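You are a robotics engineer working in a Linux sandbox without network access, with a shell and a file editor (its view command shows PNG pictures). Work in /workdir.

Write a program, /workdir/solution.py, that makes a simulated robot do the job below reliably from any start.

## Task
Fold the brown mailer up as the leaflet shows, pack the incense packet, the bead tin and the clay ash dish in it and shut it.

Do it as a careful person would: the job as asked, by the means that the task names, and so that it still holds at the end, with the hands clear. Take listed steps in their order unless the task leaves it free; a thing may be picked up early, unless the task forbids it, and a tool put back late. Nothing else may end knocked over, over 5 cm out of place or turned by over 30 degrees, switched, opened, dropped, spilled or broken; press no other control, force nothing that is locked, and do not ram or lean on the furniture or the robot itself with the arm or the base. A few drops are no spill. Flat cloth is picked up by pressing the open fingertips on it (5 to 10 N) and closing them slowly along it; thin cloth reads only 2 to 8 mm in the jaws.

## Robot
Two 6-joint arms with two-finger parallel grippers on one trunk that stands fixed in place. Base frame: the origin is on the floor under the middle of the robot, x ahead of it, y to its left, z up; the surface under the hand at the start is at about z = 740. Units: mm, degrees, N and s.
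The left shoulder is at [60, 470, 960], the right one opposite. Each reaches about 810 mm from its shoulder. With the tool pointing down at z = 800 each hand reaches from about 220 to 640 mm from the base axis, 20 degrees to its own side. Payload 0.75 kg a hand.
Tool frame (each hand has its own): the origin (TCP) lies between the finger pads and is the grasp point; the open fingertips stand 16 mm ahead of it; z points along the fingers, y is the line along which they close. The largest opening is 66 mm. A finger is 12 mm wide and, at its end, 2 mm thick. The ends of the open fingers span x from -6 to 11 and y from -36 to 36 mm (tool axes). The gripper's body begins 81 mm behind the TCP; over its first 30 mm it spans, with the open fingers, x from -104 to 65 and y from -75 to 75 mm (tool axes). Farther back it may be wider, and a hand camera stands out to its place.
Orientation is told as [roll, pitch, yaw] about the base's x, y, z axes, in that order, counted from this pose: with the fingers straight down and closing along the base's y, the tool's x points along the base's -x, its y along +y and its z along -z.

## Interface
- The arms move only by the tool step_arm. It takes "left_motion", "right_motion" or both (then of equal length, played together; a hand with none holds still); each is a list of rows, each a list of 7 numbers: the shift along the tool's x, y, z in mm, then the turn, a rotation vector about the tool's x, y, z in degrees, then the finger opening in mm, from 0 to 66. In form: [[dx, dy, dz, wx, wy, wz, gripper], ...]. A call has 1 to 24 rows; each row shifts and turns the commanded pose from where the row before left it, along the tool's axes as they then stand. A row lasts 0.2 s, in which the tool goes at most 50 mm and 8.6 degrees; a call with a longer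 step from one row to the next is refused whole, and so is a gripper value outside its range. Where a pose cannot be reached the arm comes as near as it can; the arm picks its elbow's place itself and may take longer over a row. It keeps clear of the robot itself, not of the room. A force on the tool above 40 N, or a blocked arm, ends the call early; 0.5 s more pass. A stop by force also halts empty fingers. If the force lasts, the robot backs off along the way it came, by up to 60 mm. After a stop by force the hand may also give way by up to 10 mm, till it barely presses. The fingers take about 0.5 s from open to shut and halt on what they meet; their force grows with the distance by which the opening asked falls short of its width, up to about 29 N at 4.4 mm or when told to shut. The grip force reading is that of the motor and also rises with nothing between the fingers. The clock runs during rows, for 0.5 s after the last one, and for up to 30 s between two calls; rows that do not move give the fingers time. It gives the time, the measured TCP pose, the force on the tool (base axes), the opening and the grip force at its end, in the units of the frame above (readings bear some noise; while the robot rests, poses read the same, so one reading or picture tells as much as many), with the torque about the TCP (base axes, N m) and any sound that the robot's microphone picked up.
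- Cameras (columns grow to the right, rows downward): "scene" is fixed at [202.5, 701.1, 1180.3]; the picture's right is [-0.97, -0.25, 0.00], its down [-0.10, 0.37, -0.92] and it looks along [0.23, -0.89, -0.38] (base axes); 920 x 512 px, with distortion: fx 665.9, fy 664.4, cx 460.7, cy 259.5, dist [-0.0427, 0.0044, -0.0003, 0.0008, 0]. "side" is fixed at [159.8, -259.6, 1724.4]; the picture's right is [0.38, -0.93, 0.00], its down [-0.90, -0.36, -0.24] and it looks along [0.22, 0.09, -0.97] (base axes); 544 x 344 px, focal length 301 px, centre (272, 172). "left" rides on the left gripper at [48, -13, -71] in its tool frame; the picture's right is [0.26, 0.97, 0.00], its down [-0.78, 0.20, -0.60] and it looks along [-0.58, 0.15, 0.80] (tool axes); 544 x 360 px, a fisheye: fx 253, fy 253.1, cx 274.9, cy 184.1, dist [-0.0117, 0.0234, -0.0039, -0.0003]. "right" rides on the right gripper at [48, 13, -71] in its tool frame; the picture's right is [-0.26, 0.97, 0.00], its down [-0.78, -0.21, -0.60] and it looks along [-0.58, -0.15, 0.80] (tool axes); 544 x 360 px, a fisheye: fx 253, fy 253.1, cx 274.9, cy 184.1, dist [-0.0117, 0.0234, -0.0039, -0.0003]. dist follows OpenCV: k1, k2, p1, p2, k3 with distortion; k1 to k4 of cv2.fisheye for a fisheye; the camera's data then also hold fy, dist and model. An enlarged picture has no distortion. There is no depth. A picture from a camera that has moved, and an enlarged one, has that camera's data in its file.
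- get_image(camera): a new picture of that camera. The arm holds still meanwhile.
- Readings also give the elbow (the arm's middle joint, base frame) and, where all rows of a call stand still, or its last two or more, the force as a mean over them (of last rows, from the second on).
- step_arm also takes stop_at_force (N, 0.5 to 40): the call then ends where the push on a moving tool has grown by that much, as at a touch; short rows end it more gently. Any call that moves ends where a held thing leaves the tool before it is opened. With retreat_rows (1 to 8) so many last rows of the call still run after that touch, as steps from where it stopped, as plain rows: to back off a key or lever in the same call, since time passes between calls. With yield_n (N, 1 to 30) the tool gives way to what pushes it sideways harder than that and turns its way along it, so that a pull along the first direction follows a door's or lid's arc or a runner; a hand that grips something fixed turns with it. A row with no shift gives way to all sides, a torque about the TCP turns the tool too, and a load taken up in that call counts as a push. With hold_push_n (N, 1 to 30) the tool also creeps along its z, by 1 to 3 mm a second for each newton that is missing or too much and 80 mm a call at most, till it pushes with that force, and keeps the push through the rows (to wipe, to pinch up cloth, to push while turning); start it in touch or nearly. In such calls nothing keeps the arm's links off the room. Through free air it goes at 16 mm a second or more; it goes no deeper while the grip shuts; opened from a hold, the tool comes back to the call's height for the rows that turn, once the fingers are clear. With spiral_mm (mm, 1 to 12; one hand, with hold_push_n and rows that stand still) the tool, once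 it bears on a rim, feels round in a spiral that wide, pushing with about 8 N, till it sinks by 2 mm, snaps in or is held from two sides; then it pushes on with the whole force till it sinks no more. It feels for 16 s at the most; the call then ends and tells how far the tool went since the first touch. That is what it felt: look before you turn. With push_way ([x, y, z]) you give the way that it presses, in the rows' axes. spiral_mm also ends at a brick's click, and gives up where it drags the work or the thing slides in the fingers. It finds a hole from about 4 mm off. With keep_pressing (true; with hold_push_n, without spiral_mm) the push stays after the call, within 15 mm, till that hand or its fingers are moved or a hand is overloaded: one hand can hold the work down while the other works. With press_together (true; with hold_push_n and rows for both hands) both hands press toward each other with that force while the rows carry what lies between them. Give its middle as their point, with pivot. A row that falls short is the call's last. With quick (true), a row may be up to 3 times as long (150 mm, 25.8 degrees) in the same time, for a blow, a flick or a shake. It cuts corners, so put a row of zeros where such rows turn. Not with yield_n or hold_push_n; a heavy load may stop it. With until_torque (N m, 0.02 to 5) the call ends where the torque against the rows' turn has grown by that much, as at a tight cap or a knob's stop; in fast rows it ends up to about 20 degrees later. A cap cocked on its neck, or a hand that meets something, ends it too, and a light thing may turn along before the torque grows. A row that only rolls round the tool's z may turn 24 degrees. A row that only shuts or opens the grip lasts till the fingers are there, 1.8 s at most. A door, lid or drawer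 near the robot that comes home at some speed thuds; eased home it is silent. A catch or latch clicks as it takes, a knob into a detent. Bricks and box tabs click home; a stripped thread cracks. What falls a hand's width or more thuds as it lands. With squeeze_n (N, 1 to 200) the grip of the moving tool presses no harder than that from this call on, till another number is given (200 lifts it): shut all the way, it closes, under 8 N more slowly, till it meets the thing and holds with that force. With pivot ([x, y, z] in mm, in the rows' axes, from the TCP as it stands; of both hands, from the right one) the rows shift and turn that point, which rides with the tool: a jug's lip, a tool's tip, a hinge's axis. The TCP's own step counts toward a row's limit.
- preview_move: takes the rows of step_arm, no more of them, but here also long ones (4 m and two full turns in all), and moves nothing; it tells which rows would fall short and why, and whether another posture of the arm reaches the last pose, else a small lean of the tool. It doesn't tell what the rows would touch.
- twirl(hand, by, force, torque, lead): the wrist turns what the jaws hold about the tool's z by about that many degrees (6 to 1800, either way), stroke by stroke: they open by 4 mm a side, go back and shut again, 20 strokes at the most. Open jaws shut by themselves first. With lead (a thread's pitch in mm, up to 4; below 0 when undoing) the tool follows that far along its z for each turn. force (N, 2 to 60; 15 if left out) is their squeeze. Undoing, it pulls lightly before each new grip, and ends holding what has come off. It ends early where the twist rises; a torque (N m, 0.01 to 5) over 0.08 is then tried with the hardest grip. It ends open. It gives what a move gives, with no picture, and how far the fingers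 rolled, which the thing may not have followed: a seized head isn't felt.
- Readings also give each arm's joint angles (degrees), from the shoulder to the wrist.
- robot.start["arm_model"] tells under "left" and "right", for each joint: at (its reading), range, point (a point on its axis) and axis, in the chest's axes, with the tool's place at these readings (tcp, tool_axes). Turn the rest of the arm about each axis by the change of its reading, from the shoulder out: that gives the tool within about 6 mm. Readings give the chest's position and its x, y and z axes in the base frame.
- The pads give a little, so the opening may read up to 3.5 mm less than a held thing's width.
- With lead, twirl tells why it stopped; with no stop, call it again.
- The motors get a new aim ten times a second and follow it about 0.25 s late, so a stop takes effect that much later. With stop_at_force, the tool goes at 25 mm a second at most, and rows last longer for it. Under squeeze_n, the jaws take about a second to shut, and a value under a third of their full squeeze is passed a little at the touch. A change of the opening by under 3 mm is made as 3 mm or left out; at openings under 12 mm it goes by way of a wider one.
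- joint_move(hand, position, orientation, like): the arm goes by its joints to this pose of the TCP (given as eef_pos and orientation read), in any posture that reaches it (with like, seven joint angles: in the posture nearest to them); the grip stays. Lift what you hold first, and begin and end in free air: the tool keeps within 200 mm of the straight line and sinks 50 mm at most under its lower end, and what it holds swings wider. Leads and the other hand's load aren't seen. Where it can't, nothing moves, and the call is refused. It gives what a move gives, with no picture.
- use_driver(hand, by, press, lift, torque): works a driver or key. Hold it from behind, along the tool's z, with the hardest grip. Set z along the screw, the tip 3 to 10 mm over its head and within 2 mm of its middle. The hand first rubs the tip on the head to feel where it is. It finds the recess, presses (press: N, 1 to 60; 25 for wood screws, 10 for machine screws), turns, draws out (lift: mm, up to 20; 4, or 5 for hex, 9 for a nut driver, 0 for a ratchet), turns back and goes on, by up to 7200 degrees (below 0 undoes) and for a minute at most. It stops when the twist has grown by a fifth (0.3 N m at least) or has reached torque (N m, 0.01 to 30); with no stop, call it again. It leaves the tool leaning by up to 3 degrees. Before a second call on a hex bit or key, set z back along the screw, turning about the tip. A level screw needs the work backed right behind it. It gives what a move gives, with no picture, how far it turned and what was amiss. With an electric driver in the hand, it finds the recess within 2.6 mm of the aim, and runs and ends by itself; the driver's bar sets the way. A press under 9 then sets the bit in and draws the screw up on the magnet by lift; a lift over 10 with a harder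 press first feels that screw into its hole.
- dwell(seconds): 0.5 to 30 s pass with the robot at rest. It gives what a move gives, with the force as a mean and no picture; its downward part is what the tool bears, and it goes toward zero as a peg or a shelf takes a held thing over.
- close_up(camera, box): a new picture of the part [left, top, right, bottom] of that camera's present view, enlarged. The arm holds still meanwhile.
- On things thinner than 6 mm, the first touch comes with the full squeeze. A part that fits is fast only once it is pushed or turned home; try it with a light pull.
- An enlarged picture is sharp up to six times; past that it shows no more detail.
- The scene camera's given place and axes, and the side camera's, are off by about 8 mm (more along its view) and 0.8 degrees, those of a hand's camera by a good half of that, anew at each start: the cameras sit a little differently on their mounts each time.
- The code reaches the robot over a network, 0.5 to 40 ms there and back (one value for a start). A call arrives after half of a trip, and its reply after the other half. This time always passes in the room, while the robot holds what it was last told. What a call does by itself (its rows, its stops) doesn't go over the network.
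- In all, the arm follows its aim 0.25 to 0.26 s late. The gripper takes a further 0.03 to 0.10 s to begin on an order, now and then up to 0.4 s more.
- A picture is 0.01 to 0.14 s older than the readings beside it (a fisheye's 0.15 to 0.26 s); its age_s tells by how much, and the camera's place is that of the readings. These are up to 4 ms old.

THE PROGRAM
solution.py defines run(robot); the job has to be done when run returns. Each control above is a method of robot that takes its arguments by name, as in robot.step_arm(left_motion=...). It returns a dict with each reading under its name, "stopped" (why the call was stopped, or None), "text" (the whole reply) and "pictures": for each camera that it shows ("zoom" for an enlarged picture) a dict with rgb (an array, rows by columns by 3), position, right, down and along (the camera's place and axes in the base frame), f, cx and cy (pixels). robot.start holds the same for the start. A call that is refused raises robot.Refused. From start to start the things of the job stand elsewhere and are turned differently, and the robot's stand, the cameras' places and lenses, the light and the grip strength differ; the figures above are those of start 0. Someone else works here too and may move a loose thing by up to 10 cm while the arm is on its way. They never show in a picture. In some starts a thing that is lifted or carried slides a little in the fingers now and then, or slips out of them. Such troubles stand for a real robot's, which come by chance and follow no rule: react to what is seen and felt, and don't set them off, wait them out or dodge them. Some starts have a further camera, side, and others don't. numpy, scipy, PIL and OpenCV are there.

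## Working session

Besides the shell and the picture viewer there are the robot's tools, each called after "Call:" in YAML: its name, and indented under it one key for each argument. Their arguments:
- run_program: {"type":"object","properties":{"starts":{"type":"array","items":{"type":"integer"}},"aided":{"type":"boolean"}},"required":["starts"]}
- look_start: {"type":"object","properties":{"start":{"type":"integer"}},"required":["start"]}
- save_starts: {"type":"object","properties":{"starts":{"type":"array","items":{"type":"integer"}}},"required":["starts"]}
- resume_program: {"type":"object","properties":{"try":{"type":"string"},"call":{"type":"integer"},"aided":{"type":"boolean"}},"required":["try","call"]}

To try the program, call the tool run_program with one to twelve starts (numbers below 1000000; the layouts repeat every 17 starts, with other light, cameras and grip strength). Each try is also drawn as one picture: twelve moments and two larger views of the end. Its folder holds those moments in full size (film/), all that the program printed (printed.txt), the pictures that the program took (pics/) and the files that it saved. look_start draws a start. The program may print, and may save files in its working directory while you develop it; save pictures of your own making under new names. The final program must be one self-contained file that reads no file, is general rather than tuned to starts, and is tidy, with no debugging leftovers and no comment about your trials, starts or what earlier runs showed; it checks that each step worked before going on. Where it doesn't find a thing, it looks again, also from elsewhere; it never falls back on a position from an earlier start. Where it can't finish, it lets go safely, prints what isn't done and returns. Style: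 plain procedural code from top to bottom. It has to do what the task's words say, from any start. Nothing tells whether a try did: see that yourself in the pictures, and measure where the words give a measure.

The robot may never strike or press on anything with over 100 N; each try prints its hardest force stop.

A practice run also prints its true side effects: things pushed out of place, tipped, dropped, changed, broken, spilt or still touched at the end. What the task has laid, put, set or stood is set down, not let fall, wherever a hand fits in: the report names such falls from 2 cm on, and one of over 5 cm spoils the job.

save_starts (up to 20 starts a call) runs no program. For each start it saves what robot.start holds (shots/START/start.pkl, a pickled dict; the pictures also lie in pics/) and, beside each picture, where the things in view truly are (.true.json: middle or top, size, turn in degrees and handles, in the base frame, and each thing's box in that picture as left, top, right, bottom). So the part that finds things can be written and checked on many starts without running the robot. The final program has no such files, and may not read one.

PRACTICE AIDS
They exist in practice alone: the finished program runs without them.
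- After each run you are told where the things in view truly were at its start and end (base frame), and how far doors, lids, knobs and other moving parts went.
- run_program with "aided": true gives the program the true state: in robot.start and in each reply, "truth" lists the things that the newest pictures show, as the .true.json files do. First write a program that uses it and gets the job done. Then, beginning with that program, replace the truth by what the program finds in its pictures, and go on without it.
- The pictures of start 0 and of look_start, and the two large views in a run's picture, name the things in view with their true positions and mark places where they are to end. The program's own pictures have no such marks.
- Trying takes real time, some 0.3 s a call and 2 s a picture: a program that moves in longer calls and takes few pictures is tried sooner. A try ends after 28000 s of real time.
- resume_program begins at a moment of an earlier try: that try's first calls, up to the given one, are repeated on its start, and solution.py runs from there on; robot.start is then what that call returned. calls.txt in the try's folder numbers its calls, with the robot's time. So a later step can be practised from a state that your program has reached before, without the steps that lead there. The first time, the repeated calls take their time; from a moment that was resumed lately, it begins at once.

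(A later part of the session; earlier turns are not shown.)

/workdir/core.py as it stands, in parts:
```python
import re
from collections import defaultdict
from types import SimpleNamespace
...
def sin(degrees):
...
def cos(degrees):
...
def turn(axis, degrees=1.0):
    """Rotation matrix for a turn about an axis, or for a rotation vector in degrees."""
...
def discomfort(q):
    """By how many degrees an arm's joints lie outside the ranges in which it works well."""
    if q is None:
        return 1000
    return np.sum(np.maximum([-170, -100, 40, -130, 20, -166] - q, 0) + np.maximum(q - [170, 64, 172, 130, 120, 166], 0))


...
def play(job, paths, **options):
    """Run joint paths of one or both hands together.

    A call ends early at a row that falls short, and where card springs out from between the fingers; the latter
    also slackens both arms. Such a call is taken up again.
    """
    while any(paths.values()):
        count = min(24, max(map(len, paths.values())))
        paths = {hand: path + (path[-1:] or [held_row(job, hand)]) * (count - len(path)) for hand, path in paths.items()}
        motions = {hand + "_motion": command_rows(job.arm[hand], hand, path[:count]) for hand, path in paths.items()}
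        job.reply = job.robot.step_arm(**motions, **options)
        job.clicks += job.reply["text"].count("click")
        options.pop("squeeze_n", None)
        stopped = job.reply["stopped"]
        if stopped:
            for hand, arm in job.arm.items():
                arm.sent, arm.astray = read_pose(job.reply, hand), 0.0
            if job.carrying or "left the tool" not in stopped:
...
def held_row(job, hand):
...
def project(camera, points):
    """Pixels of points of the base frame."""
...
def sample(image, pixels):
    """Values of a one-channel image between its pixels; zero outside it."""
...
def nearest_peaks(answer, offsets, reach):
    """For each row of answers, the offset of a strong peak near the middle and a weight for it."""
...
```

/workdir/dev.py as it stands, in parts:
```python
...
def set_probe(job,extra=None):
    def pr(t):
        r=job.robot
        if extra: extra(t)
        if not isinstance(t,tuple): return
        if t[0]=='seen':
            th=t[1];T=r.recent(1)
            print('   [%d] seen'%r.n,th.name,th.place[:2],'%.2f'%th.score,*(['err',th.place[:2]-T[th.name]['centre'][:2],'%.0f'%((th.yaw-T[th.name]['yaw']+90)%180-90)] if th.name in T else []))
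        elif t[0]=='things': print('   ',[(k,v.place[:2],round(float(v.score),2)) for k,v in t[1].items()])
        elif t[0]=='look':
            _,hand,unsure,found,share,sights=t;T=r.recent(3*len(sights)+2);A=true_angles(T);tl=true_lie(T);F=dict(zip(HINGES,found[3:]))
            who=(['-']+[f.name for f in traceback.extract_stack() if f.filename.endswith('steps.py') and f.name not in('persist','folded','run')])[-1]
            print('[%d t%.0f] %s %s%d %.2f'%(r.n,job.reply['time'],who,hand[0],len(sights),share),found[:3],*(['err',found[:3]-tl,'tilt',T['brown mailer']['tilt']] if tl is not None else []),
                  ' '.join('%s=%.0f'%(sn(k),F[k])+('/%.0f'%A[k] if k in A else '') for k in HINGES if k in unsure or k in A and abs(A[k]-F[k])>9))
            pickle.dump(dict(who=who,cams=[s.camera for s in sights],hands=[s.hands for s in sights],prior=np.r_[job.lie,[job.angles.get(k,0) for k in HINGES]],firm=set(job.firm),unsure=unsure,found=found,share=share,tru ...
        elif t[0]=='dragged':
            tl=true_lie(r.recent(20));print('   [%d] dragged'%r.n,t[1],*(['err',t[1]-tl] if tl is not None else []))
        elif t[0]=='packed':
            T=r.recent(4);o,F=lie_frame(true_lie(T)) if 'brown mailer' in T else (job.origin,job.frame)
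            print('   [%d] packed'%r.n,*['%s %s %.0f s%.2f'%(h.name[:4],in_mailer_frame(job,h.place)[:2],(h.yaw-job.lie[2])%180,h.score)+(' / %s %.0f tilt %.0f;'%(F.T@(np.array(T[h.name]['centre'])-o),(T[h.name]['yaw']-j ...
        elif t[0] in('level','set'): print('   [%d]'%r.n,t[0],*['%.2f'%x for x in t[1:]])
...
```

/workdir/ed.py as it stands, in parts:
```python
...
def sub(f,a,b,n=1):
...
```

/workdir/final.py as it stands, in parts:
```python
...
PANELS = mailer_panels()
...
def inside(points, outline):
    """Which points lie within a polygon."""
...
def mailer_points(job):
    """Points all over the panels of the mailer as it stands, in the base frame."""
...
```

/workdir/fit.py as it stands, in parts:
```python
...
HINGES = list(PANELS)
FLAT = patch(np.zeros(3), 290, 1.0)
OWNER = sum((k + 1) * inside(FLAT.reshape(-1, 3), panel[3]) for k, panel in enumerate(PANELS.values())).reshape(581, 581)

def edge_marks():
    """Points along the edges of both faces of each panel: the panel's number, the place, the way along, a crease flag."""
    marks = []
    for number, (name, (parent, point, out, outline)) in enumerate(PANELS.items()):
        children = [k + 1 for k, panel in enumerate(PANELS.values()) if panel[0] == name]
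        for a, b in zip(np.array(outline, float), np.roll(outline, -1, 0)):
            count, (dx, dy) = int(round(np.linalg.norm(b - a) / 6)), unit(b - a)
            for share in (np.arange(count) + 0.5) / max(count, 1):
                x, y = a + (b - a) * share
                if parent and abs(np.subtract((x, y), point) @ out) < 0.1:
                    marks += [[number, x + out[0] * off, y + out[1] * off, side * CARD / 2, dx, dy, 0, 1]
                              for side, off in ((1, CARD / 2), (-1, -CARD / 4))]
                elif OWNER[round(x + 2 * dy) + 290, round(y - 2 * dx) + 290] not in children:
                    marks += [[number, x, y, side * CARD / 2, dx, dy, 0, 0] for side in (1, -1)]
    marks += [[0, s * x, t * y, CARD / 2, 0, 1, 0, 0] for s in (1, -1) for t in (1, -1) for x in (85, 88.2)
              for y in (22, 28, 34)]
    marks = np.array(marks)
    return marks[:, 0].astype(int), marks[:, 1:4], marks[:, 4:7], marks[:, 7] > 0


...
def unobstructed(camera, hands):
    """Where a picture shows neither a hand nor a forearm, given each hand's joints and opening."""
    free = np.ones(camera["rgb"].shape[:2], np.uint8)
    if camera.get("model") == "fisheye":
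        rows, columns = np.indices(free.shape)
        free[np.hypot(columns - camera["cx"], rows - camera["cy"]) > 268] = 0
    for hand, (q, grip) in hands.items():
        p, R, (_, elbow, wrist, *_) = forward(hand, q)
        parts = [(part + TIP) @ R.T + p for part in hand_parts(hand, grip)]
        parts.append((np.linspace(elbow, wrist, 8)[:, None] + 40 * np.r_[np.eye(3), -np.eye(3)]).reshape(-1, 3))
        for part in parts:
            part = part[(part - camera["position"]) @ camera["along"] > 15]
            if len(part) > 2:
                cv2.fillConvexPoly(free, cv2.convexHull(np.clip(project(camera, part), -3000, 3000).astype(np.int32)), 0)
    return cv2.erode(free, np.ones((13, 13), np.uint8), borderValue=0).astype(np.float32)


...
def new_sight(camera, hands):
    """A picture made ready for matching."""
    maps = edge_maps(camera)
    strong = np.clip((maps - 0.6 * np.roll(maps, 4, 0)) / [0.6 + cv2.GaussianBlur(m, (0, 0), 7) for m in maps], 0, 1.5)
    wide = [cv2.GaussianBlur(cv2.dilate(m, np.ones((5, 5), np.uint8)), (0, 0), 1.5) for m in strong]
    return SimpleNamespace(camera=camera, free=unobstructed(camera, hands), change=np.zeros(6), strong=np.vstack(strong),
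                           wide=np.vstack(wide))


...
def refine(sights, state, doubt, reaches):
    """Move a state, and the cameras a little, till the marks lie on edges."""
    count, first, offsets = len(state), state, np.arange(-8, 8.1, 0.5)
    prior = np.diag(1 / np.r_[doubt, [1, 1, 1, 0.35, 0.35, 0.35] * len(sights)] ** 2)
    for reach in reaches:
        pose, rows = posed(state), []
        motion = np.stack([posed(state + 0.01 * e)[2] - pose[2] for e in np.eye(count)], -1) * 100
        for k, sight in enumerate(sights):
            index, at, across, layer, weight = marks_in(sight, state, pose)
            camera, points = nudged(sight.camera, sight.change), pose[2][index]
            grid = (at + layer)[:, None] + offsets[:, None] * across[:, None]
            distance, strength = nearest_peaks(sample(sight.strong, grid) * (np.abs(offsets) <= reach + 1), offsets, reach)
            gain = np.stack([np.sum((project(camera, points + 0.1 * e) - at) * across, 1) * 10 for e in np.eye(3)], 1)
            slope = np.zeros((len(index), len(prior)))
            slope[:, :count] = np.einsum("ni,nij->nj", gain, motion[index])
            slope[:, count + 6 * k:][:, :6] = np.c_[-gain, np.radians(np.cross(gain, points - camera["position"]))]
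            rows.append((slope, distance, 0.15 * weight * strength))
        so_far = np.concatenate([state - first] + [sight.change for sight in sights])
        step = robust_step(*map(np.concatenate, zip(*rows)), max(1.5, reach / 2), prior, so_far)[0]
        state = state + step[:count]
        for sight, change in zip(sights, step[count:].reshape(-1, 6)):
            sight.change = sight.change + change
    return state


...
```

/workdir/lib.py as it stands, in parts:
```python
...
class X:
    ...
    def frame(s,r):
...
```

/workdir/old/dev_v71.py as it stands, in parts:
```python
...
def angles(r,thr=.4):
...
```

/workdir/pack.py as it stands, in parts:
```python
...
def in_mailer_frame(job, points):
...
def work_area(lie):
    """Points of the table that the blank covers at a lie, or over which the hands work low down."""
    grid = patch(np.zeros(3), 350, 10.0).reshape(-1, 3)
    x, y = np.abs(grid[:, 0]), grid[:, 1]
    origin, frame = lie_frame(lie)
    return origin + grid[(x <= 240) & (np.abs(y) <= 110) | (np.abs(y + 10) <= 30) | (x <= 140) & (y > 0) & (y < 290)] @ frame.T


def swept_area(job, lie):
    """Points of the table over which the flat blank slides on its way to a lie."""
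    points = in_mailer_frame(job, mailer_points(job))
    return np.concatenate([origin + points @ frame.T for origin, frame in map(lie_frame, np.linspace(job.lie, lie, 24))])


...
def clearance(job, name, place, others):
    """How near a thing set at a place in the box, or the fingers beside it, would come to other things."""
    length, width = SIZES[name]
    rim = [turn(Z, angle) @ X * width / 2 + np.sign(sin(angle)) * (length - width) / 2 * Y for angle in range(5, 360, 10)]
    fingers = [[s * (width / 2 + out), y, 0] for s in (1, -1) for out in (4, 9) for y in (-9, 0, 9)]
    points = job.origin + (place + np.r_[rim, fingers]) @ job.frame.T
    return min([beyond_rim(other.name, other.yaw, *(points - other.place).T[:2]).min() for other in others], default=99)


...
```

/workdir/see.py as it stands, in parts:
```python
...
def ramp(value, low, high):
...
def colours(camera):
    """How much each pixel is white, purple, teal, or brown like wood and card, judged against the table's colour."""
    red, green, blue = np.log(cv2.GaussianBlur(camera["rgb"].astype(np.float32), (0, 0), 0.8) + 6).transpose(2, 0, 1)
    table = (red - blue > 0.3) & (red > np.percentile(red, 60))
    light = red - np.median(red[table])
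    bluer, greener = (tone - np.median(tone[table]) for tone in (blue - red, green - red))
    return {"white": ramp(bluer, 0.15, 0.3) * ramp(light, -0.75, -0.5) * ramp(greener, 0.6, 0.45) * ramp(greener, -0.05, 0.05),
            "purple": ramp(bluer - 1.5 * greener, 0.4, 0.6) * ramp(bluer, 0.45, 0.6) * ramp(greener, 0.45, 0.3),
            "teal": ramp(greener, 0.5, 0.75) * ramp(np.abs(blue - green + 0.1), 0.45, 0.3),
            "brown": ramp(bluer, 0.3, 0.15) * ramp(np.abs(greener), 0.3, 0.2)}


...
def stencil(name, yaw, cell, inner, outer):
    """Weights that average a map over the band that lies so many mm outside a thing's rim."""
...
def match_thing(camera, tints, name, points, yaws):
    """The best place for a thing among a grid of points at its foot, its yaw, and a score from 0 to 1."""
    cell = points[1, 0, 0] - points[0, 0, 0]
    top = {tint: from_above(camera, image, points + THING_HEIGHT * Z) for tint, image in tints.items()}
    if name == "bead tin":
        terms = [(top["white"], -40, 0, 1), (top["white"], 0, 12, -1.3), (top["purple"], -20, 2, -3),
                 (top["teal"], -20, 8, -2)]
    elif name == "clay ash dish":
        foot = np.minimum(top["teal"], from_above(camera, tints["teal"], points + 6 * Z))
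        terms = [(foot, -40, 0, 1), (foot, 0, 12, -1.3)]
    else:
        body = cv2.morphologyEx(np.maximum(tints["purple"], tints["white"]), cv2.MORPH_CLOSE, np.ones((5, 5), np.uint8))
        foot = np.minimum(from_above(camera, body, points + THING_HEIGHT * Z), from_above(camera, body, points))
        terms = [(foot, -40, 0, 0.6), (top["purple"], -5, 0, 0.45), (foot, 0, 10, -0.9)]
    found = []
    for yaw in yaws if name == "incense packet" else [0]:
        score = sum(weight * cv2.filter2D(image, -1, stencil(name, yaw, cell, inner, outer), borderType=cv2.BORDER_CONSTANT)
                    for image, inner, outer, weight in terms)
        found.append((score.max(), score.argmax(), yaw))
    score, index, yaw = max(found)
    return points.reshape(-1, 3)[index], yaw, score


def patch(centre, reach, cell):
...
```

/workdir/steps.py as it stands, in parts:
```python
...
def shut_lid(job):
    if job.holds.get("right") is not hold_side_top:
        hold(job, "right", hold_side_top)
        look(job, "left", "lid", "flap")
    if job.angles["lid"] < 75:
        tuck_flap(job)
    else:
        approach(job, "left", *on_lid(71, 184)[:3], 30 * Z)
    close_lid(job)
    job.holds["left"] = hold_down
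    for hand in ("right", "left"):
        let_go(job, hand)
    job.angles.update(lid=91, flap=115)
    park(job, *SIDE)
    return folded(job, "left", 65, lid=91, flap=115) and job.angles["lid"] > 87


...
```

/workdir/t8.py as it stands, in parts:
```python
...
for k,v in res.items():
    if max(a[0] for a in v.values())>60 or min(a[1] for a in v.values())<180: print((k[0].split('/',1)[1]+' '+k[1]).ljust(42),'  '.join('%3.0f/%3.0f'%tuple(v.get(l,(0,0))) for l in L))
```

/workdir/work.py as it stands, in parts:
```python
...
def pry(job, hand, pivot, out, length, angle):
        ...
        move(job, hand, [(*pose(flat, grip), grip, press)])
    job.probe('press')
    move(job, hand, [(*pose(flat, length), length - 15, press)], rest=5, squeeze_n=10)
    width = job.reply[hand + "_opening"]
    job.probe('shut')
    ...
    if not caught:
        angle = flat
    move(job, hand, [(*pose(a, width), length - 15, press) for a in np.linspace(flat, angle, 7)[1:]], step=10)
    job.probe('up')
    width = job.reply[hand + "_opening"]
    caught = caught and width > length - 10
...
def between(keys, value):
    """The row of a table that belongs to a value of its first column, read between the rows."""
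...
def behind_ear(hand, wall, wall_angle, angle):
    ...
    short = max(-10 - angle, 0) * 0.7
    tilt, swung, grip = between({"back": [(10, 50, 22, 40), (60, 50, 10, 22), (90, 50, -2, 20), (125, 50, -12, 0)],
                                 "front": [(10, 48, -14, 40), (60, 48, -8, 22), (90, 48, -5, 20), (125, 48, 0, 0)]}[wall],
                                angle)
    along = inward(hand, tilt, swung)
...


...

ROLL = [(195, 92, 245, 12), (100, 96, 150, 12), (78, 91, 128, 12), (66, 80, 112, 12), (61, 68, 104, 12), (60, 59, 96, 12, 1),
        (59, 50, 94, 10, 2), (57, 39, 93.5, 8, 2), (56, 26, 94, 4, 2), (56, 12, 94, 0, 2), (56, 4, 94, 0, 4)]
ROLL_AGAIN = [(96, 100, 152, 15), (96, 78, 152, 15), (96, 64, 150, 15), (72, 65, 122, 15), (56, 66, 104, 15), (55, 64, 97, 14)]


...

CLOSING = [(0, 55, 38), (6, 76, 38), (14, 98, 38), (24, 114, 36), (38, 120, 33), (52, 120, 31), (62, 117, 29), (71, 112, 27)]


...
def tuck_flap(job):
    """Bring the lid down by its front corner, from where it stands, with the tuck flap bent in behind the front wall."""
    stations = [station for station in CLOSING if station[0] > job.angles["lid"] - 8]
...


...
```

```bash
cd /workdir; cat > e1.py <<'E'
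from ed import *
sub('core.py','''    return np.sum(np.maximum([-170, -100, 40, -130, 20, -166] - q, 0) + np.maximum(q - [170, 64, 172, 130, 120, 166], 0))''','''    return np.abs(q - np.clip(q, [-170, -100, 40, -130, 20, -166], [170, 64, 172, 130, 120, 166])).sum()''')
sub('core.py','''        paths = {hand: path + (path[-1:] or [held_row(job, hand)]) * (count - len(path)) for hand, path in paths.items()}''','''        paths = {hand: path + (path[-1:] or [held_row(job, hand)]) * (count - len(path))
                 for hand, path in paths.items()}''')
sub('see.py','''    return {"white": ramp(bluer, 0.15, 0.3) * ramp(light, -0.75, -0.5) * ramp(greener, 0.6, 0.45) * ramp(greener, -0.05, 0.05),''','''    neutral = ramp(greener, 0.6, 0.45) * ramp(greener, -0.05, 0.05)
    return {"white": ramp(bluer, 0.15, 0.3) * ramp(light, -0.75, -0.5) * neutral,''')
sub('see.py','''stencil(name, yaw, cell, inner, outer), borderType=cv2.BORDER_CONSTANT)''','''stencil(name, yaw, cell, inner, outer),
                                          borderType=cv2.BORDER_CONSTANT)''')
sub('fit.py','''FLAT = patch(np.zeros(3), 290, 1.0)
OWNER = sum((k + 1) * inside(FLAT.reshape(-1, 3), panel[3]) for k, panel in enumerate(PANELS.values())).reshape(581, 581)''','''FLAT = patch(np.zeros(3), 290, 1.0).reshape(-1, 3)
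OWNER = sum((k + 1) * inside(FLAT, panel[3]) for k, panel in enumerate(PANELS.values())).reshape(581, 581)''')
sub('fit.py',"each panel: the panel's number, the place, the way along, a crease flag.","each panel: its number, the place, the way along, a crease flag.")
sub('fit.py','''                cv2.fillConvexPoly(free, cv2.convexHull(np.clip(project(camera, part), -3000, 3000).astype(np.int32)), 0)''','''                pixels = np.clip(project(camera, part), -3000, 3000).astype(np.int32)
                cv2.fillConvexPoly(free, cv2.convexHull(pixels), 0)''')
sub('fit.py','''change=np.zeros(6), strong=np.vstack(strong),
                           wide''','''change=np.zeros(6),
                           strong=np.vstack(strong), wide''')
sub('fit.py','''            distance, strength = nearest_peaks(sample(sight.strong, grid) * (np.abs(offsets) <= reach + 1), offsets, reach)''','''            answer = sample(sight.strong, grid) * (np.abs(offsets) <= reach + 1)
            distance, strength = nearest_peaks(answer, offsets, reach)''')
sub('work.py','''    tilt, swung, grip = between({"back": [(10, 50, 22, 40), (60, 50, 10, 22), (90, 50, -2, 20), (125, 50, -12, 0)],
                                 "front": [(10, 48, -14, 40), (60, 48, -8, 22), (90, 48, -5, 20), (125, 48, 0, 0)]}[wall],
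                                angle)''','''    keys = {"back": [(10, 50, 22, 40), (60, 50, 10, 22), (90, 50, -2, 20), (125, 50, -12, 0)],
            "front": [(10, 48, -14, 40), (60, 48, -8, 22), (90, 48, -5, 20), (125, 48, 0, 0)]}
    tilt, swung, grip = between(keys[wall], angle)''')
sub('work.py','''(61, 68, 104, 12), (60, 59, 96, 12, 1),
        (59, 50, 94, 10, 2), (57, 39, 93.5, 8, 2), (56, 26, 94, 4, 2), (56, 12, 94, 0, 2), (56, 4, 94, 0, 4)]''','''(61, 68, 104, 12),
        (60, 59, 96, 12, 1), (59, 50, 94, 10, 2), (57, 39, 93.5, 8, 2), (56, 26, 94, 4, 2), (56, 12, 94, 0, 2),
        (56, 4, 94, 0, 4)]''')
sub('work.py','(56, 66, 104, 15), (55, 64, 97, 14)]','(56, 66, 104, 15),\n              (55, 64, 97, 14)]')
sub('work.py','(62, 117, 29), (71, 112, 27)]','(62, 117, 29),\n           (71, 112, 27)]')
sub('work.py','by its front corner, from where it stands, with the tuck flap bent in behind','by its front corner, from where it stands, the tuck flap bent in behind')
sub('pack.py','''    return origin + grid[(x <= 240) & (np.abs(y) <= 110) | (np.abs(y + 10) <= 30) | (x <= 140) & (y > 0) & (y < 290)] @ frame.T''','''    body, beside, lid = (x <= 240) & (np.abs(y) <= 110), np.abs(y + 10) <= 30, (x <= 140) & (y > 0) & (y < 290)
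    return origin + grid[body | beside | lid] @ frame.T''')
sub('pack.py','''    points = in_mailer_frame(job, mailer_points(job))
    return np.concatenate([origin + points @ frame.T for origin, frame in map(lie_frame, np.linspace(job.lie, lie, 24))])''','''    points, way = in_mailer_frame(job, mailer_points(job)), map(lie_frame, np.linspace(job.lie, lie, 24))
    return np.concatenate([origin + points @ frame.T for origin, frame in way])''')
sub('pack.py','''    rim = [turn(Z, angle) @ X * width / 2 + np.sign(sin(angle)) * (length - width) / 2 * Y for angle in range(5, 360, 10)]''','''    rim = [[width / 2 * cos(a), width / 2 * sin(a) + (length - width) / 2 * np.sign(sin(a)), 0] for a in range(5, 360, 10)]'''.replace('''0] for a in''','''0]
           for a in'''))
sub('steps.py','''    job.angles.update(lid=91, flap=115)
''','''    job.angles.update(lid=91, flap=88)
''')
sub('core.py','import re\n','''"""Fold a flat mailer box, pack three things in it and shut it, with two arms and their hand cameras.

The arms are first calibrated against the flat blank. Every fold is then a path of the fingertips in the mailer's own
frame (x to the robot's right, y toward the lid, z up), and is checked by fitting a model of the mailer to pictures.
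"""
import re
''')
E
python3 e1.py; python3 build.py solution.py; python3 build.py;  python3 lint.py | grep -v local; awk 'length>120' solution.py; python3 -c "import solution"
```

```text
2157 lines
2157 lines
unused: []
twice: set()
long: []
```

Call:
run_program:
  starts: [1003,1004,1005,1006,1007,1008,1014,1015,1016,1017,1018,1019]

```text
start 1003: the program ran to its end; ended at 1177 s after 631 calls; force stops 0; side effects: none; picture: runs/081_start1003/film.png
truly, at the start (base frame, mm): brown mailer middle [348.0, -112.0, 741.0], turned -73.0 degrees; incense packet middle [291.0, -353.0, 749.0], turned -23.0 degrees; brown mailer inside top [352.0, -111.0, 743.0], turned -73.0 degrees; bead tin middle [506.0, 200.0, 749.0], turned -76.0 degrees; clay ash dish middle [519.0, -359.0, 748.0], turned -7.0 degrees; brown mailer right inner wall middle [406.0, -297.0, 741.0], turned to 0.0 degrees (shut 90.0, open 0.0); brown mailer right wall top middle [395.0, -264.0, 741.0], turned to 0.0 degrees (shut 90.0, open 0.0); clay bough middle [425.0, -505.0, 784.0], turned 0.0 degrees; brown mailer right outer wall middle [385.0, -231.0, 741.0], turned to -0.0 degrees (shut 90.0, open 0.0); brown mailer right front ear middle [301.0, -246.0, 741.0], turned to -0.0 degrees (shut 90.0, open 0.0); clay trunk middle [370.0, -563.0, 810.0], turned -90.0 degrees; brown mailer left outer wall middle [310.0, 7.0, 741.0], turned to -0.0 degrees (shut 90.0, open 0.0); brown mailer left wall top middle [300.0, 41.0, 741.0], turned to 0.0 degrees (shut 90.0, open 0.0); clay wreath middle [467.0, -563.0, 809.0], turned 0.0 degrees; brown mailer left front ear middle [234.0, -28.0, 741.0], turned to -0.0 degrees (shut 90.0, open 0.0); brown mailer left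 inner wall middle [290.0, 73.0, 741.0], turned to 0.0 degrees (shut 90.0, open 0.0)
truly, at the end (base frame, mm): brown mailer middle [369.0, 32.0, 741.0], turned -91.0 degrees; incense packet middle [377.0, 81.0, 752.0], turned 171.0 degrees; bead tin middle [391.0, -20.0, 752.0], turned -160.0 degrees; brown mailer left wall top middle [371.0, 122.0, 805.0], turned to 81.9 degrees (shut 90.0, open 0.0); brown mailer left front ear middle [341.0, 123.0, 772.0], turned to 89.5 degrees (shut 90.0, open 0.0); brown mailer left outer wall middle [371.0, 125.0, 773.0], turned to 89.6 degrees (shut 90.0, open 0.0); brown mailer left inner wall middle [371.0, 118.0, 774.0], turned to 97.4 degrees (shut 90.0, open 0.0); brown mailer left lid wing middle [372.0, 112.0, 779.0], turned to 94.4 degrees (shut 90.0, open 0.0); brown mailer left back ear middle [401.0, 121.0, 771.0], turned to 89.5 degrees (shut 90.0, open 0.0); brown mailer right wall top middle [367.0, -58.0, 805.0], turned to 81.1 degrees (shut 90.0, open 0.0); clay bough middle [425.0, -505.0, 784.0], turned 0.0 degrees; brown mailer right front ear middle [336.0, -58.0, 772.0], turned to 89.5 degrees (shut 90.0, open 0.0); brown mailer right outer wall middle [367.0, -62.0, 773.0], turned to 89.6 degrees (shut 90.0, open 0.0); brown mailer right inner wall middle [367.0, -55.0, 775.0], turned to 98.2 degrees (shut 90.0, open 0.0); clay trunk middle [370.0, -563.0, 810.0], turned -90.0 degrees; brown mailer right lid wing middle [368.0, -48.0, 779.0], turned to 94.2 degrees (shut 90.0, open 0.0)
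truly, parts that move: brown mailer right inner wall turns from 90 (shut) to 0 (open) degrees: 0 at the start, 0 to 108.8 on the way, 98.2 at the end; brown mailer right wall top turns from 90 (shut) to 0 (open) degrees: 0 at the start, -0.9 to 98.1 on the way, 81.1 at the end; brown mailer right outer wall turns from 90 (shut) to 0 (open) degrees: -0 at the start, -0.2 to 90.4 on the way, 89.6 at the end; brown mailer right front ear turns from 90 (shut) to 0 (open) degrees: -0 at the start, -31 to 139.3 on the way, 89.5 at the end; brown mailer left outer wall turns from 90 (shut) to 0 (open) degrees: -0 at the start, -0.2 to 90.4 on the way, 89.6 at the end; brown mailer left wall top turns from 90 (shut) to 0 (open) degrees: 0 at the start, -0.6 to 99 on the way, 81.9 at the end; brown mailer left front ear turns from 90 (shut) to 0 (open) degrees: -0 at the start, -31 to 150.8 on the way, 89.5 at the end; brown mailer left inner wall turns from 90 (shut) to 0 (open) degrees: 0 at the start, 0 to 109.6 on the way, 97.4 at the end
The mailer is folded, packed and shut.

start 1004: the program ran to its end; ended at 1159 s after 611 calls; force stops 0; side effects: none; picture: runs/081_start1004/film.png
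truly, at the start (base frame, mm): brown mailer middle [376.0, -113.0, 741.0], turned -66.0 degrees; incense packet middle [413.0, -413.0, 749.0], turned -134.0 degrees; brown mailer inside top [380.0, -112.0, 743.0], turned -66.0 degrees; bead tin middle [515.0, 221.0, 749.0], turned 30.0 degrees; clay ash dish middle [558.0, -275.0, 748.0], turned -139.0 degrees; brown mailer left wall top middle [310.0, 32.0, 741.0], turned to 0.0 degrees (shut 90.0, open 0.0); brown mailer left inner wall middle [296.0, 64.0, 741.0], turned to 0.0 degrees (shut 90.0, open 0.0); brown mailer left outer wall middle [325.0, 1.0, 741.0], turned to -0.0 degrees (shut 90.0, open 0.0); brown mailer left back ear middle [406.0, 25.0, 741.0], turned to 0.0 degrees (shut 90.0, open 0.0); clay bough middle [475.0, -505.0, 784.0], turned 0.0 degrees; clay trunk middle [420.0, -563.0, 810.0], turned -90.0 degrees; clay wreath middle [517.0, -563.0, 809.0], turned 0.0 degrees; brown mailer left front ear middle [253.0, -44.0, 741.0], turned to -0.0 degrees (shut 90.0, open 0.0); brown mailer left lid wing middle [487.0, 53.0, 741.0], turned to 0.0 degrees (shut 90.0, open 0.0); brown mailer right inner wall middle [456.0, -290.0, 741.0], turned to 0.0 degrees (shut 90.0, open 0.0); brown mailer back wall middle [454.0, -78.0, 741.0], turned to -0.0 degrees (shut 90.0, open 0.0)
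truly, at the end (base frame, mm): brown mailer middle [355.0, 28.0, 741.0], turned -93.0 degrees; incense packet middle [363.0, 79.0, 752.0], turned -10.0 degrees; brown mailer inside top [359.0, 27.0, 743.0], turned -93.0 degrees; bead tin middle [378.0, -27.0, 752.0], turned 34.0 degrees; clay ash dish middle [341.0, 13.0, 751.0], turned -51.0 degrees; brown mailer left wall top middle [360.0, 118.0, 805.0], turned to 82.0 degrees (shut 90.0, open 0.0); brown mailer left front ear middle [330.0, 119.0, 772.0], turned to 89.5 degrees (shut 90.0, open 0.0); brown mailer left outer wall middle [361.0, 121.0, 773.0], turned to 89.6 degrees (shut 90.0, open 0.0); brown mailer left inner wall middle [360.0, 114.0, 774.0], turned to 97.3 degrees (shut 90.0, open 0.0); brown mailer left lid wing middle [361.0, 108.0, 779.0], turned to 93.2 degrees (shut 90.0, open 0.0); brown mailer left back ear middle [390.0, 116.0, 771.0], turned to 89.5 degrees (shut 90.0, open 0.0); brown mailer right wall top middle [350.0, -62.0, 805.0], turned to 85.3 degrees (shut 90.0, open 0.0); brown mailer right outer wall middle [349.0, -66.0, 773.0], turned to 89.6 degrees (shut 90.0, open 0.0); brown mailer right front ear middle [319.0, -60.0, 772.0], turned to 89.5 degrees (shut 90.0, open 0.0); brown mailer right inner wall middle [350.0, -59.0, 774.0], turned to 94.1 degrees (shut 90.0, open 0.0); brown mailer right lid wing middle [351.0, -53.0, 779.0], turned to 93.4 degrees (shut 90.0, open 0.0)
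truly, parts that move: brown mailer left wall top turns from 90 (shut) to 0 (open) degrees: 0 at the start, -0.8 to 98.8 on the way, 82 at the end; brown mailer left inner wall turns from 90 (shut) to 0 (open) degrees: 0 at the start, 0 to 110.1 on the way, 97.3 at the end; brown mailer left outer wall turns from 90 (shut) to 0 (open) degrees: -0 at the start, -0.2 to 90.4 on the way, 89.6 at the end; brown mailer left back ear turns from 90 (shut) to 0 (open) degrees: 0 at the start, -29.9 to 146.9 on the way, 89.5 at the end; brown mailer left front ear turns from 90 (shut) to 0 (open) degrees: -0 at the start, -44 to 148.3 on the way, 89.5 at the end; brown mailer left lid wing turns from 90 (shut) to 0 (open) degrees: 0 at the start, 0 to 161.8 on the way, 93.2 at the end; brown mailer right inner wall turns from 90 (shut) to 0 (open) degrees: 0 at the start, 0 to 101.8 on the way, 94.1 at the end; brown mailer back wall turns from 90 (shut) to 0 (open) degrees: -0 at the start, -0.1 to 92.4 on the way, 91.2 at the end
The mailer is folded, packed and shut.

start 1005: the program ran to its end; ended at 1268 s after 661 calls; force stops 0; side effects: none; picture: runs/081_start1005/film.png
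truly, at the start (base frame, mm): brown mailer middle [361.0, 95.0, 741.0], turned -79.0 degrees; incense packet middle [426.0, -223.0, 749.0], turned -178.0 degrees; brown mailer inside top [365.0, 96.0, 743.0], turned -79.0 degrees; bead tin middle [434.0, 375.0, 749.0], turned 172.0 degrees; clay ash dish middle [540.0, -129.0, 748.0], turned 169.0 degrees; brown mailer right inner wall middle [397.0, -95.0, 741.0], turned to 0.0 degrees (shut 90.0, open 0.0); brown mailer right wall top middle [391.0, -62.0, 741.0], turned to 0.0 degrees (shut 90.0, open 0.0); brown mailer right front ear middle [300.0, -32.0, 741.0], turned to -0.0 degrees (shut 90.0, open 0.0); brown mailer right outer wall middle [384.0, -28.0, 741.0], turned to -0.0 degrees (shut 90.0, open 0.0); brown mailer right back ear middle [465.0, -1.0, 741.0], turned to 0.0 degrees (shut 90.0, open 0.0); brown mailer left outer wall middle [338.0, 218.0, 741.0], turned to -0.0 degrees (shut 90.0, open 0.0); brown mailer left wall top middle [331.0, 252.0, 741.0], turned to 0.0 degrees (shut 90.0, open 0.0); brown mailer left inner wall middle [325.0, 286.0, 741.0], turned to 0.0 degrees (shut 90.0, open 0.0); brown mailer front wall middle [277.0, 79.0, 741.0], turned to 0.0 degrees (shut 90.0, open 0.0); brown mailer left back ear middle [423.0, 223.0, 741.0], turned to 0.0 degrees (shut 90.0, open 0.0); brown mailer left front ear middle [257.0, 191.0, 741.0], turned to -0.0 degrees (shut 90.0, open 0.0)
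truly, at the end (base frame, mm): brown mailer middle [375.0, 40.0, 741.0], turned -94.0 degrees; incense packet middle [383.0, 92.0, 752.0], turned -11.0 degrees; brown mailer inside top [379.0, 40.0, 743.0], turned -94.0 degrees; bead tin middle [395.0, -13.0, 752.0], turned 85.0 degrees; clay ash dish middle [352.0, 31.0, 751.0], turned -178.0 degrees; clay trunk middle [420.0, -413.0, 810.0], turned -90.0 degrees; brown mailer left wall top middle [380.0, 130.0, 805.0], turned to 80.4 degrees (shut 90.0, open 0.0); clay bough middle [475.0, -355.0, 784.0], turned 0.0 degrees; brown mailer left front ear middle [350.0, 132.0, 772.0], turned to 89.5 degrees (shut 90.0, open 0.0); brown mailer left outer wall middle [381.0, 134.0, 773.0], turned to 89.6 degrees (shut 90.0, open 0.0); brown mailer left inner wall middle [380.0, 127.0, 775.0], turned to 98.8 degrees (shut 90.0, open 0.0); brown mailer left lid wing middle [381.0, 121.0, 779.0], turned to 92.2 degrees (shut 90.0, open 0.0); brown mailer left back ear middle [410.0, 129.0, 771.0], turned to 89.5 degrees (shut 90.0, open 0.0); clay wreath middle [517.0, -413.0, 809.0], turned 0.0 degrees; pegged painting block middle [475.0, -385.0, 756.0], turned -90.0 degrees; brown mailer right wall top middle [369.0, -50.0, 805.0], turned to 83.4 degrees (shut 90.0, open 0.0)
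truly, parts that move: brown mailer right inner wall turns from 90 (shut) to 0 (open) degrees: 0 at the start, 0 to 101.2 on the way, 95.9 at the end; brown mailer right wall top turns from 90 (shut) to 0 (open) degrees: 0 at the start, -0.8 to 98.1 on the way, 83.4 at the end; brown mailer right front ear turns from 90 (shut) to 0 (open) degrees: -0 at the start, -34.5 to 146.1 on the way, 89.5 at the end; brown mailer right outer wall turns from 90 (shut) to 0 (open) degrees: -0 at the start, -0.2 to 90.4 on the way, 89.6 at the end; brown mailer right back ear turns from 90 (shut) to 0 (open) degrees: 0 at the start, -33.1 to 143.1 on the way, 89.5 at the end; brown mailer left outer wall turns from 90 (shut) to 0 (open) degrees: -0 at the start, -0.2 to 90.4 on the way, 89.6 at the end; brown mailer left wall top turns from 90 (shut) to 0 (open) degrees: 0 at the start, -0.7 to 99 on the way, 80.4 at the end; brown mailer left inner wall turns from 90 (shut) to 0 (open) degrees: 0 at the start, 0 to 109.6 on the way, 98.8 at the end
Not yet done: pry up the front wall
Not yet done: pry up the front wall
Not yet done: pry up the front wall
The mailer is folded, packed and shut.

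start 1006: the program ran to its end; ended at 1188 s after 642 calls; force stops 0; side effects: none; picture: runs/081_start1006/film.png
truly, at the start (base frame, mm): brown mailer middle [313.0, -116.0, 741.0], turned -90.0 degrees; incense packet middle [515.0, -301.0, 749.0], turned 11.0 degrees; brown mailer inside top [317.0, -116.0, 743.0], turned -90.0 degrees; bead tin middle [448.0, 181.0, 749.0], turned 47.0 degrees; clay ash dish middle [577.0, -416.0, 748.0], turned 150.0 degrees; brown mailer left outer wall middle [313.0, 9.0, 741.0], turned to -0.0 degrees (shut 90.0, open 0.0); brown mailer left wall top middle [313.0, 44.0, 741.0], turned to 0.0 degrees (shut 90.0, open 0.0); brown mailer left front ear middle [229.0, -2.0, 741.0], turned to -0.0 degrees (shut 90.0, open 0.0); brown mailer left inner wall middle [313.0, 78.0, 741.0], turned to 0.0 degrees (shut 90.0, open 0.0); brown mailer left back ear middle [397.0, -2.0, 741.0], turned to 0.0 degrees (shut 90.0, open 0.0); brown mailer front wall middle [228.0, -116.0, 741.0], turned to -0.0 degrees (shut 90.0, open 0.0); brown mailer right inner wall middle [313.0, -310.0, 741.0], turned to 0.0 degrees (shut 90.0, open 0.0); brown mailer back wall middle [399.0, -116.0, 741.0], turned to -0.0 degrees (shut 90.0, open 0.0); brown mailer right wall top middle [313.0, -276.0, 741.0], turned to 0.0 degrees (shut 90.0, open 0.0); clay trunk middle [420.0, -563.0, 810.0], turned -90.0 degrees; clay bough middle [475.0, -505.0, 784.0], turned 0.0 degrees
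truly, at the end (base frame, mm): brown mailer middle [370.0, 37.0, 741.0], turned -94.0 degrees; incense packet middle [382.0, 83.0, 752.0], turned -11.0 degrees; brown mailer inside top [374.0, 37.0, 743.0], turned -94.0 degrees; bead tin middle [389.0, -16.0, 752.0], turned -32.0 degrees; clay ash dish middle [357.0, 32.0, 751.0], turned 177.0 degrees; brown mailer left wall top middle [376.0, 127.0, 805.0], turned to 83.7 degrees (shut 90.0, open 0.0); brown mailer left front ear middle [346.0, 129.0, 772.0], turned to 89.5 degrees (shut 90.0, open 0.0); brown mailer left outer wall middle [377.0, 131.0, 773.0], turned to 89.6 degrees (shut 90.0, open 0.0); brown mailer left inner wall middle [376.0, 123.0, 774.0], turned to 95.6 degrees (shut 90.0, open 0.0); brown mailer left lid wing middle [375.0, 104.0, 786.0], turned to 130.5 degrees (shut 90.0, open 0.0); brown mailer left back ear middle [406.0, 125.0, 771.0], turned to 89.5 degrees (shut 90.0, open 0.0); brown mailer right wall top middle [365.0, -53.0, 805.0], turned to 80.9 degrees (shut 90.0, open 0.0); brown mailer lid middle [371.0, 37.0, 803.0], turned to 90.0 degrees (shut 90.0, open 0.0); brown mailer right outer wall middle [364.0, -56.0, 773.0], turned to 89.6 degrees (shut 90.0, open 0.0); brown mailer right front ear middle [334.0, -51.0, 772.0], turned to 89.5 degrees (shut 90.0, open 0.0); brown mailer right inner wall middle [365.0, -49.0, 775.0], turned to 98.4 degrees (shut 90.0, open 0.0)
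truly, parts that move: brown mailer left outer wall turns from 90 (shut) to 0 (open) degrees: -0 at the start, -0.2 to 90.4 on the way, 89.6 at the end; brown mailer left wall top turns from 90 (shut) to 0 (open) degrees: 0 at the start, -1 to 98.8 on the way, 83.7 at the end; brown mailer left front ear turns from 90 (shut) to 0 (open) degrees: -0 at the start, -39.1 to 146.8 on the way, 89.5 at the end; brown mailer left inner wall turns from 90 (shut) to 0 (open) degrees: 0 at the start, 0 to 102.1 on the way, 95.6 at the end; brown mailer left back ear turns from 90 (shut) to 0 (open) degrees: 0 at the start, -30.2 to 147.5 on the way, 89.5 at the end; brown mailer front wall turns from 90 (shut) to 0 (open) degrees: -0 at the start, -0 to 151.5 on the way, 89.1 at the end; brown mailer right inner wall turns from 90 (shut) to 0 (open) degrees: 0 at the start, 0 to 109.9 on the way, 98.4 at the end; brown mailer back wall turns from 90 (shut) to 0 (open) degrees: -0 at the start, -0 to 98 on the way, 91.2 at the end
The bead tin has slipped out of the fingers.
Not yet done: pack the bead tin
The mailer is folded, packed and shut.

start 1007: the program ran to its end; ended at 1121 s after 604 calls; force stops 0; side effects: none; picture: runs/081_start1007/film.png
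truly, at the start (base frame, mm): brown mailer middle [373.0, -67.0, 741.0], turned -77.0 degrees; incense packet middle [321.0, -357.0, 749.0], turned 145.0 degrees; brown mailer inside top [377.0, -66.0, 743.0], turned -77.0 degrees; bead tin middle [567.0, 291.0, 749.0], turned 32.0 degrees; clay ash dish middle [567.0, -236.0, 748.0], turned -143.0 degrees; brown mailer right front ear middle [317.0, -197.0, 741.0], turned to -0.0 degrees (shut 90.0, open 0.0); brown mailer left outer wall middle [345.0, 55.0, 741.0], turned to -0.0 degrees (shut 90.0, open 0.0); brown mailer left wall top middle [337.0, 89.0, 741.0], turned to 0.0 degrees (shut 90.0, open 0.0); brown mailer right wall top middle [410.0, -222.0, 741.0], turned to 0.0 degrees (shut 90.0, open 0.0); brown mailer right inner wall middle [418.0, -256.0, 741.0], turned to 0.0 degrees (shut 90.0, open 0.0); brown mailer right outer wall middle [402.0, -188.0, 741.0], turned to -0.0 degrees (shut 90.0, open 0.0); brown mailer left inner wall middle [329.0, 122.0, 741.0], turned to 0.0 degrees (shut 90.0, open 0.0); brown mailer left back ear middle [429.0, 63.0, 741.0], turned to 0.0 degrees (shut 90.0, open 0.0); brown mailer left front ear middle [265.0, 25.0, 741.0], turned to -0.0 degrees (shut 90.0, open 0.0); clay bough middle [475.0, -405.0, 784.0], turned 0.0 degrees; brown mailer right back ear middle [481.0, -158.0, 741.0], turned to 0.0 degrees (shut 90.0, open 0.0)
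truly, at the end (base frame, mm): brown mailer middle [390.0, 42.0, 741.0], turned -87.0 degrees; incense packet middle [390.0, 93.0, 752.0], turned 177.0 degrees; brown mailer inside top [394.0, 42.0, 743.0], turned -87.0 degrees; bead tin middle [418.0, -6.0, 752.0], turned -17.0 degrees; clay ash dish middle [373.0, 29.0, 751.0], turned -96.0 degrees; brown mailer left wall top middle [385.0, 132.0, 805.0], turned to 82.8 degrees (shut 90.0, open 0.0); clay trunk middle [420.0, -463.0, 810.0], turned -90.0 degrees; brown mailer left front ear middle [355.0, 131.0, 772.0], turned to 89.5 degrees (shut 90.0, open 0.0); brown mailer left outer wall middle [385.0, 136.0, 773.0], turned to 89.6 degrees (shut 90.0, open 0.0); clay bough middle [475.0, -405.0, 784.0], turned 0.0 degrees; brown mailer left inner wall middle [386.0, 128.0, 774.0], turned to 96.5 degrees (shut 90.0, open 0.0); brown mailer left lid wing middle [387.0, 122.0, 779.0], turned to 94.1 degrees (shut 90.0, open 0.0); brown mailer left back ear middle [415.0, 134.0, 771.0], turned to 89.5 degrees (shut 90.0, open 0.0); pegged painting block middle [475.0, -435.0, 756.0], turned -90.0 degrees; clay wreath middle [517.0, -463.0, 809.0], turned 0.0 degrees; brown mailer right wall top middle [395.0, -48.0, 805.0], turned to 80.3 degrees (shut 90.0, open 0.0)
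truly, parts that move: brown mailer right front ear turns from 90 (shut) to 0 (open) degrees: -0 at the start, -27.9 to 147.7 on the way, 89.5 at the end; brown mailer left outer wall turns from 90 (shut) to 0 (open) degrees: -0 at the start, -0.3 to 90.4 on the way, 89.6 at the end; brown mailer left wall top turns from 90 (shut) to 0 (open) degrees: 0 at the start, -1.6 to 98.8 on the way, 82.8 at the end; brown mailer right wall top turns from 90 (shut) to 0 (open) degrees: 0 at the start, -0.8 to 99.1 on the way, 80.3 at the end; brown mailer right inner wall turns from 90 (shut) to 0 (open) degrees: 0 at the start, 0 to 111 on the way, 99 at the end; brown mailer right outer wall turns from 90 (shut) to 0 (open) degrees: -0 at the start, -0.2 to 90.4 on the way, 89.6 at the end; brown mailer left inner wall turns from 90 (shut) to 0 (open) degrees: 0 at the start, 0 to 109.6 on the way, 96.5 at the end; brown mailer left back ear turns from 90 (shut) to 0 (open) degrees: 0 at the start, -31.3 to 145.7 on the way, 89.5 at the end
The mailer is folded, packed and shut.

start 1008: the program ran to its end; ended at 1211 s after 657 calls; force stops 0; side effects: none; picture: runs/081_start1008/film.png
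truly, at the start (base frame, mm): brown mailer middle [373.0, -81.0, 741.0], turned -129.0 degrees; incense packet middle [365.0, -324.0, 749.0], turned 22.0 degrees; brown mailer inside top [376.0, -84.0, 743.0], turned -129.0 degrees; bead tin middle [345.0, 230.0, 749.0], turned 26.0 degrees; clay ash dish middle [496.0, -353.0, 748.0], turned -57.0 degrees; clay bough middle [425.0, -505.0, 784.0], turned 0.0 degrees; clay trunk middle [370.0, -563.0, 810.0], turned -90.0 degrees; clay wreath middle [467.0, -563.0, 809.0], turned 0.0 degrees; pegged painting block middle [425.0, -535.0, 756.0], turned -90.0 degrees; brown mailer front wall middle [307.0, -27.0, 741.0], turned to 0.0 degrees (shut 90.0, open 0.0); brown mailer right lid wing middle [439.0, -270.0, 741.0], turned to 0.0 degrees (shut 90.0, open 0.0); brown mailer left front ear middle [380.0, 60.0, 741.0], turned to -0.0 degrees (shut 90.0, open 0.0); brown mailer right back ear middle [367.0, -222.0, 741.0], turned to 0.0 degrees (shut 90.0, open 0.0); brown mailer right front ear middle [236.0, -116.0, 741.0], turned to -0.0 degrees (shut 90.0, open 0.0); brown mailer left outer wall middle [452.0, 16.0, 741.0], turned to -0.0 degrees (shut 90.0, open 0.0); brown mailer right inner wall middle [251.0, -232.0, 741.0], turned to 0.0 degrees (shut 90.0, open 0.0)
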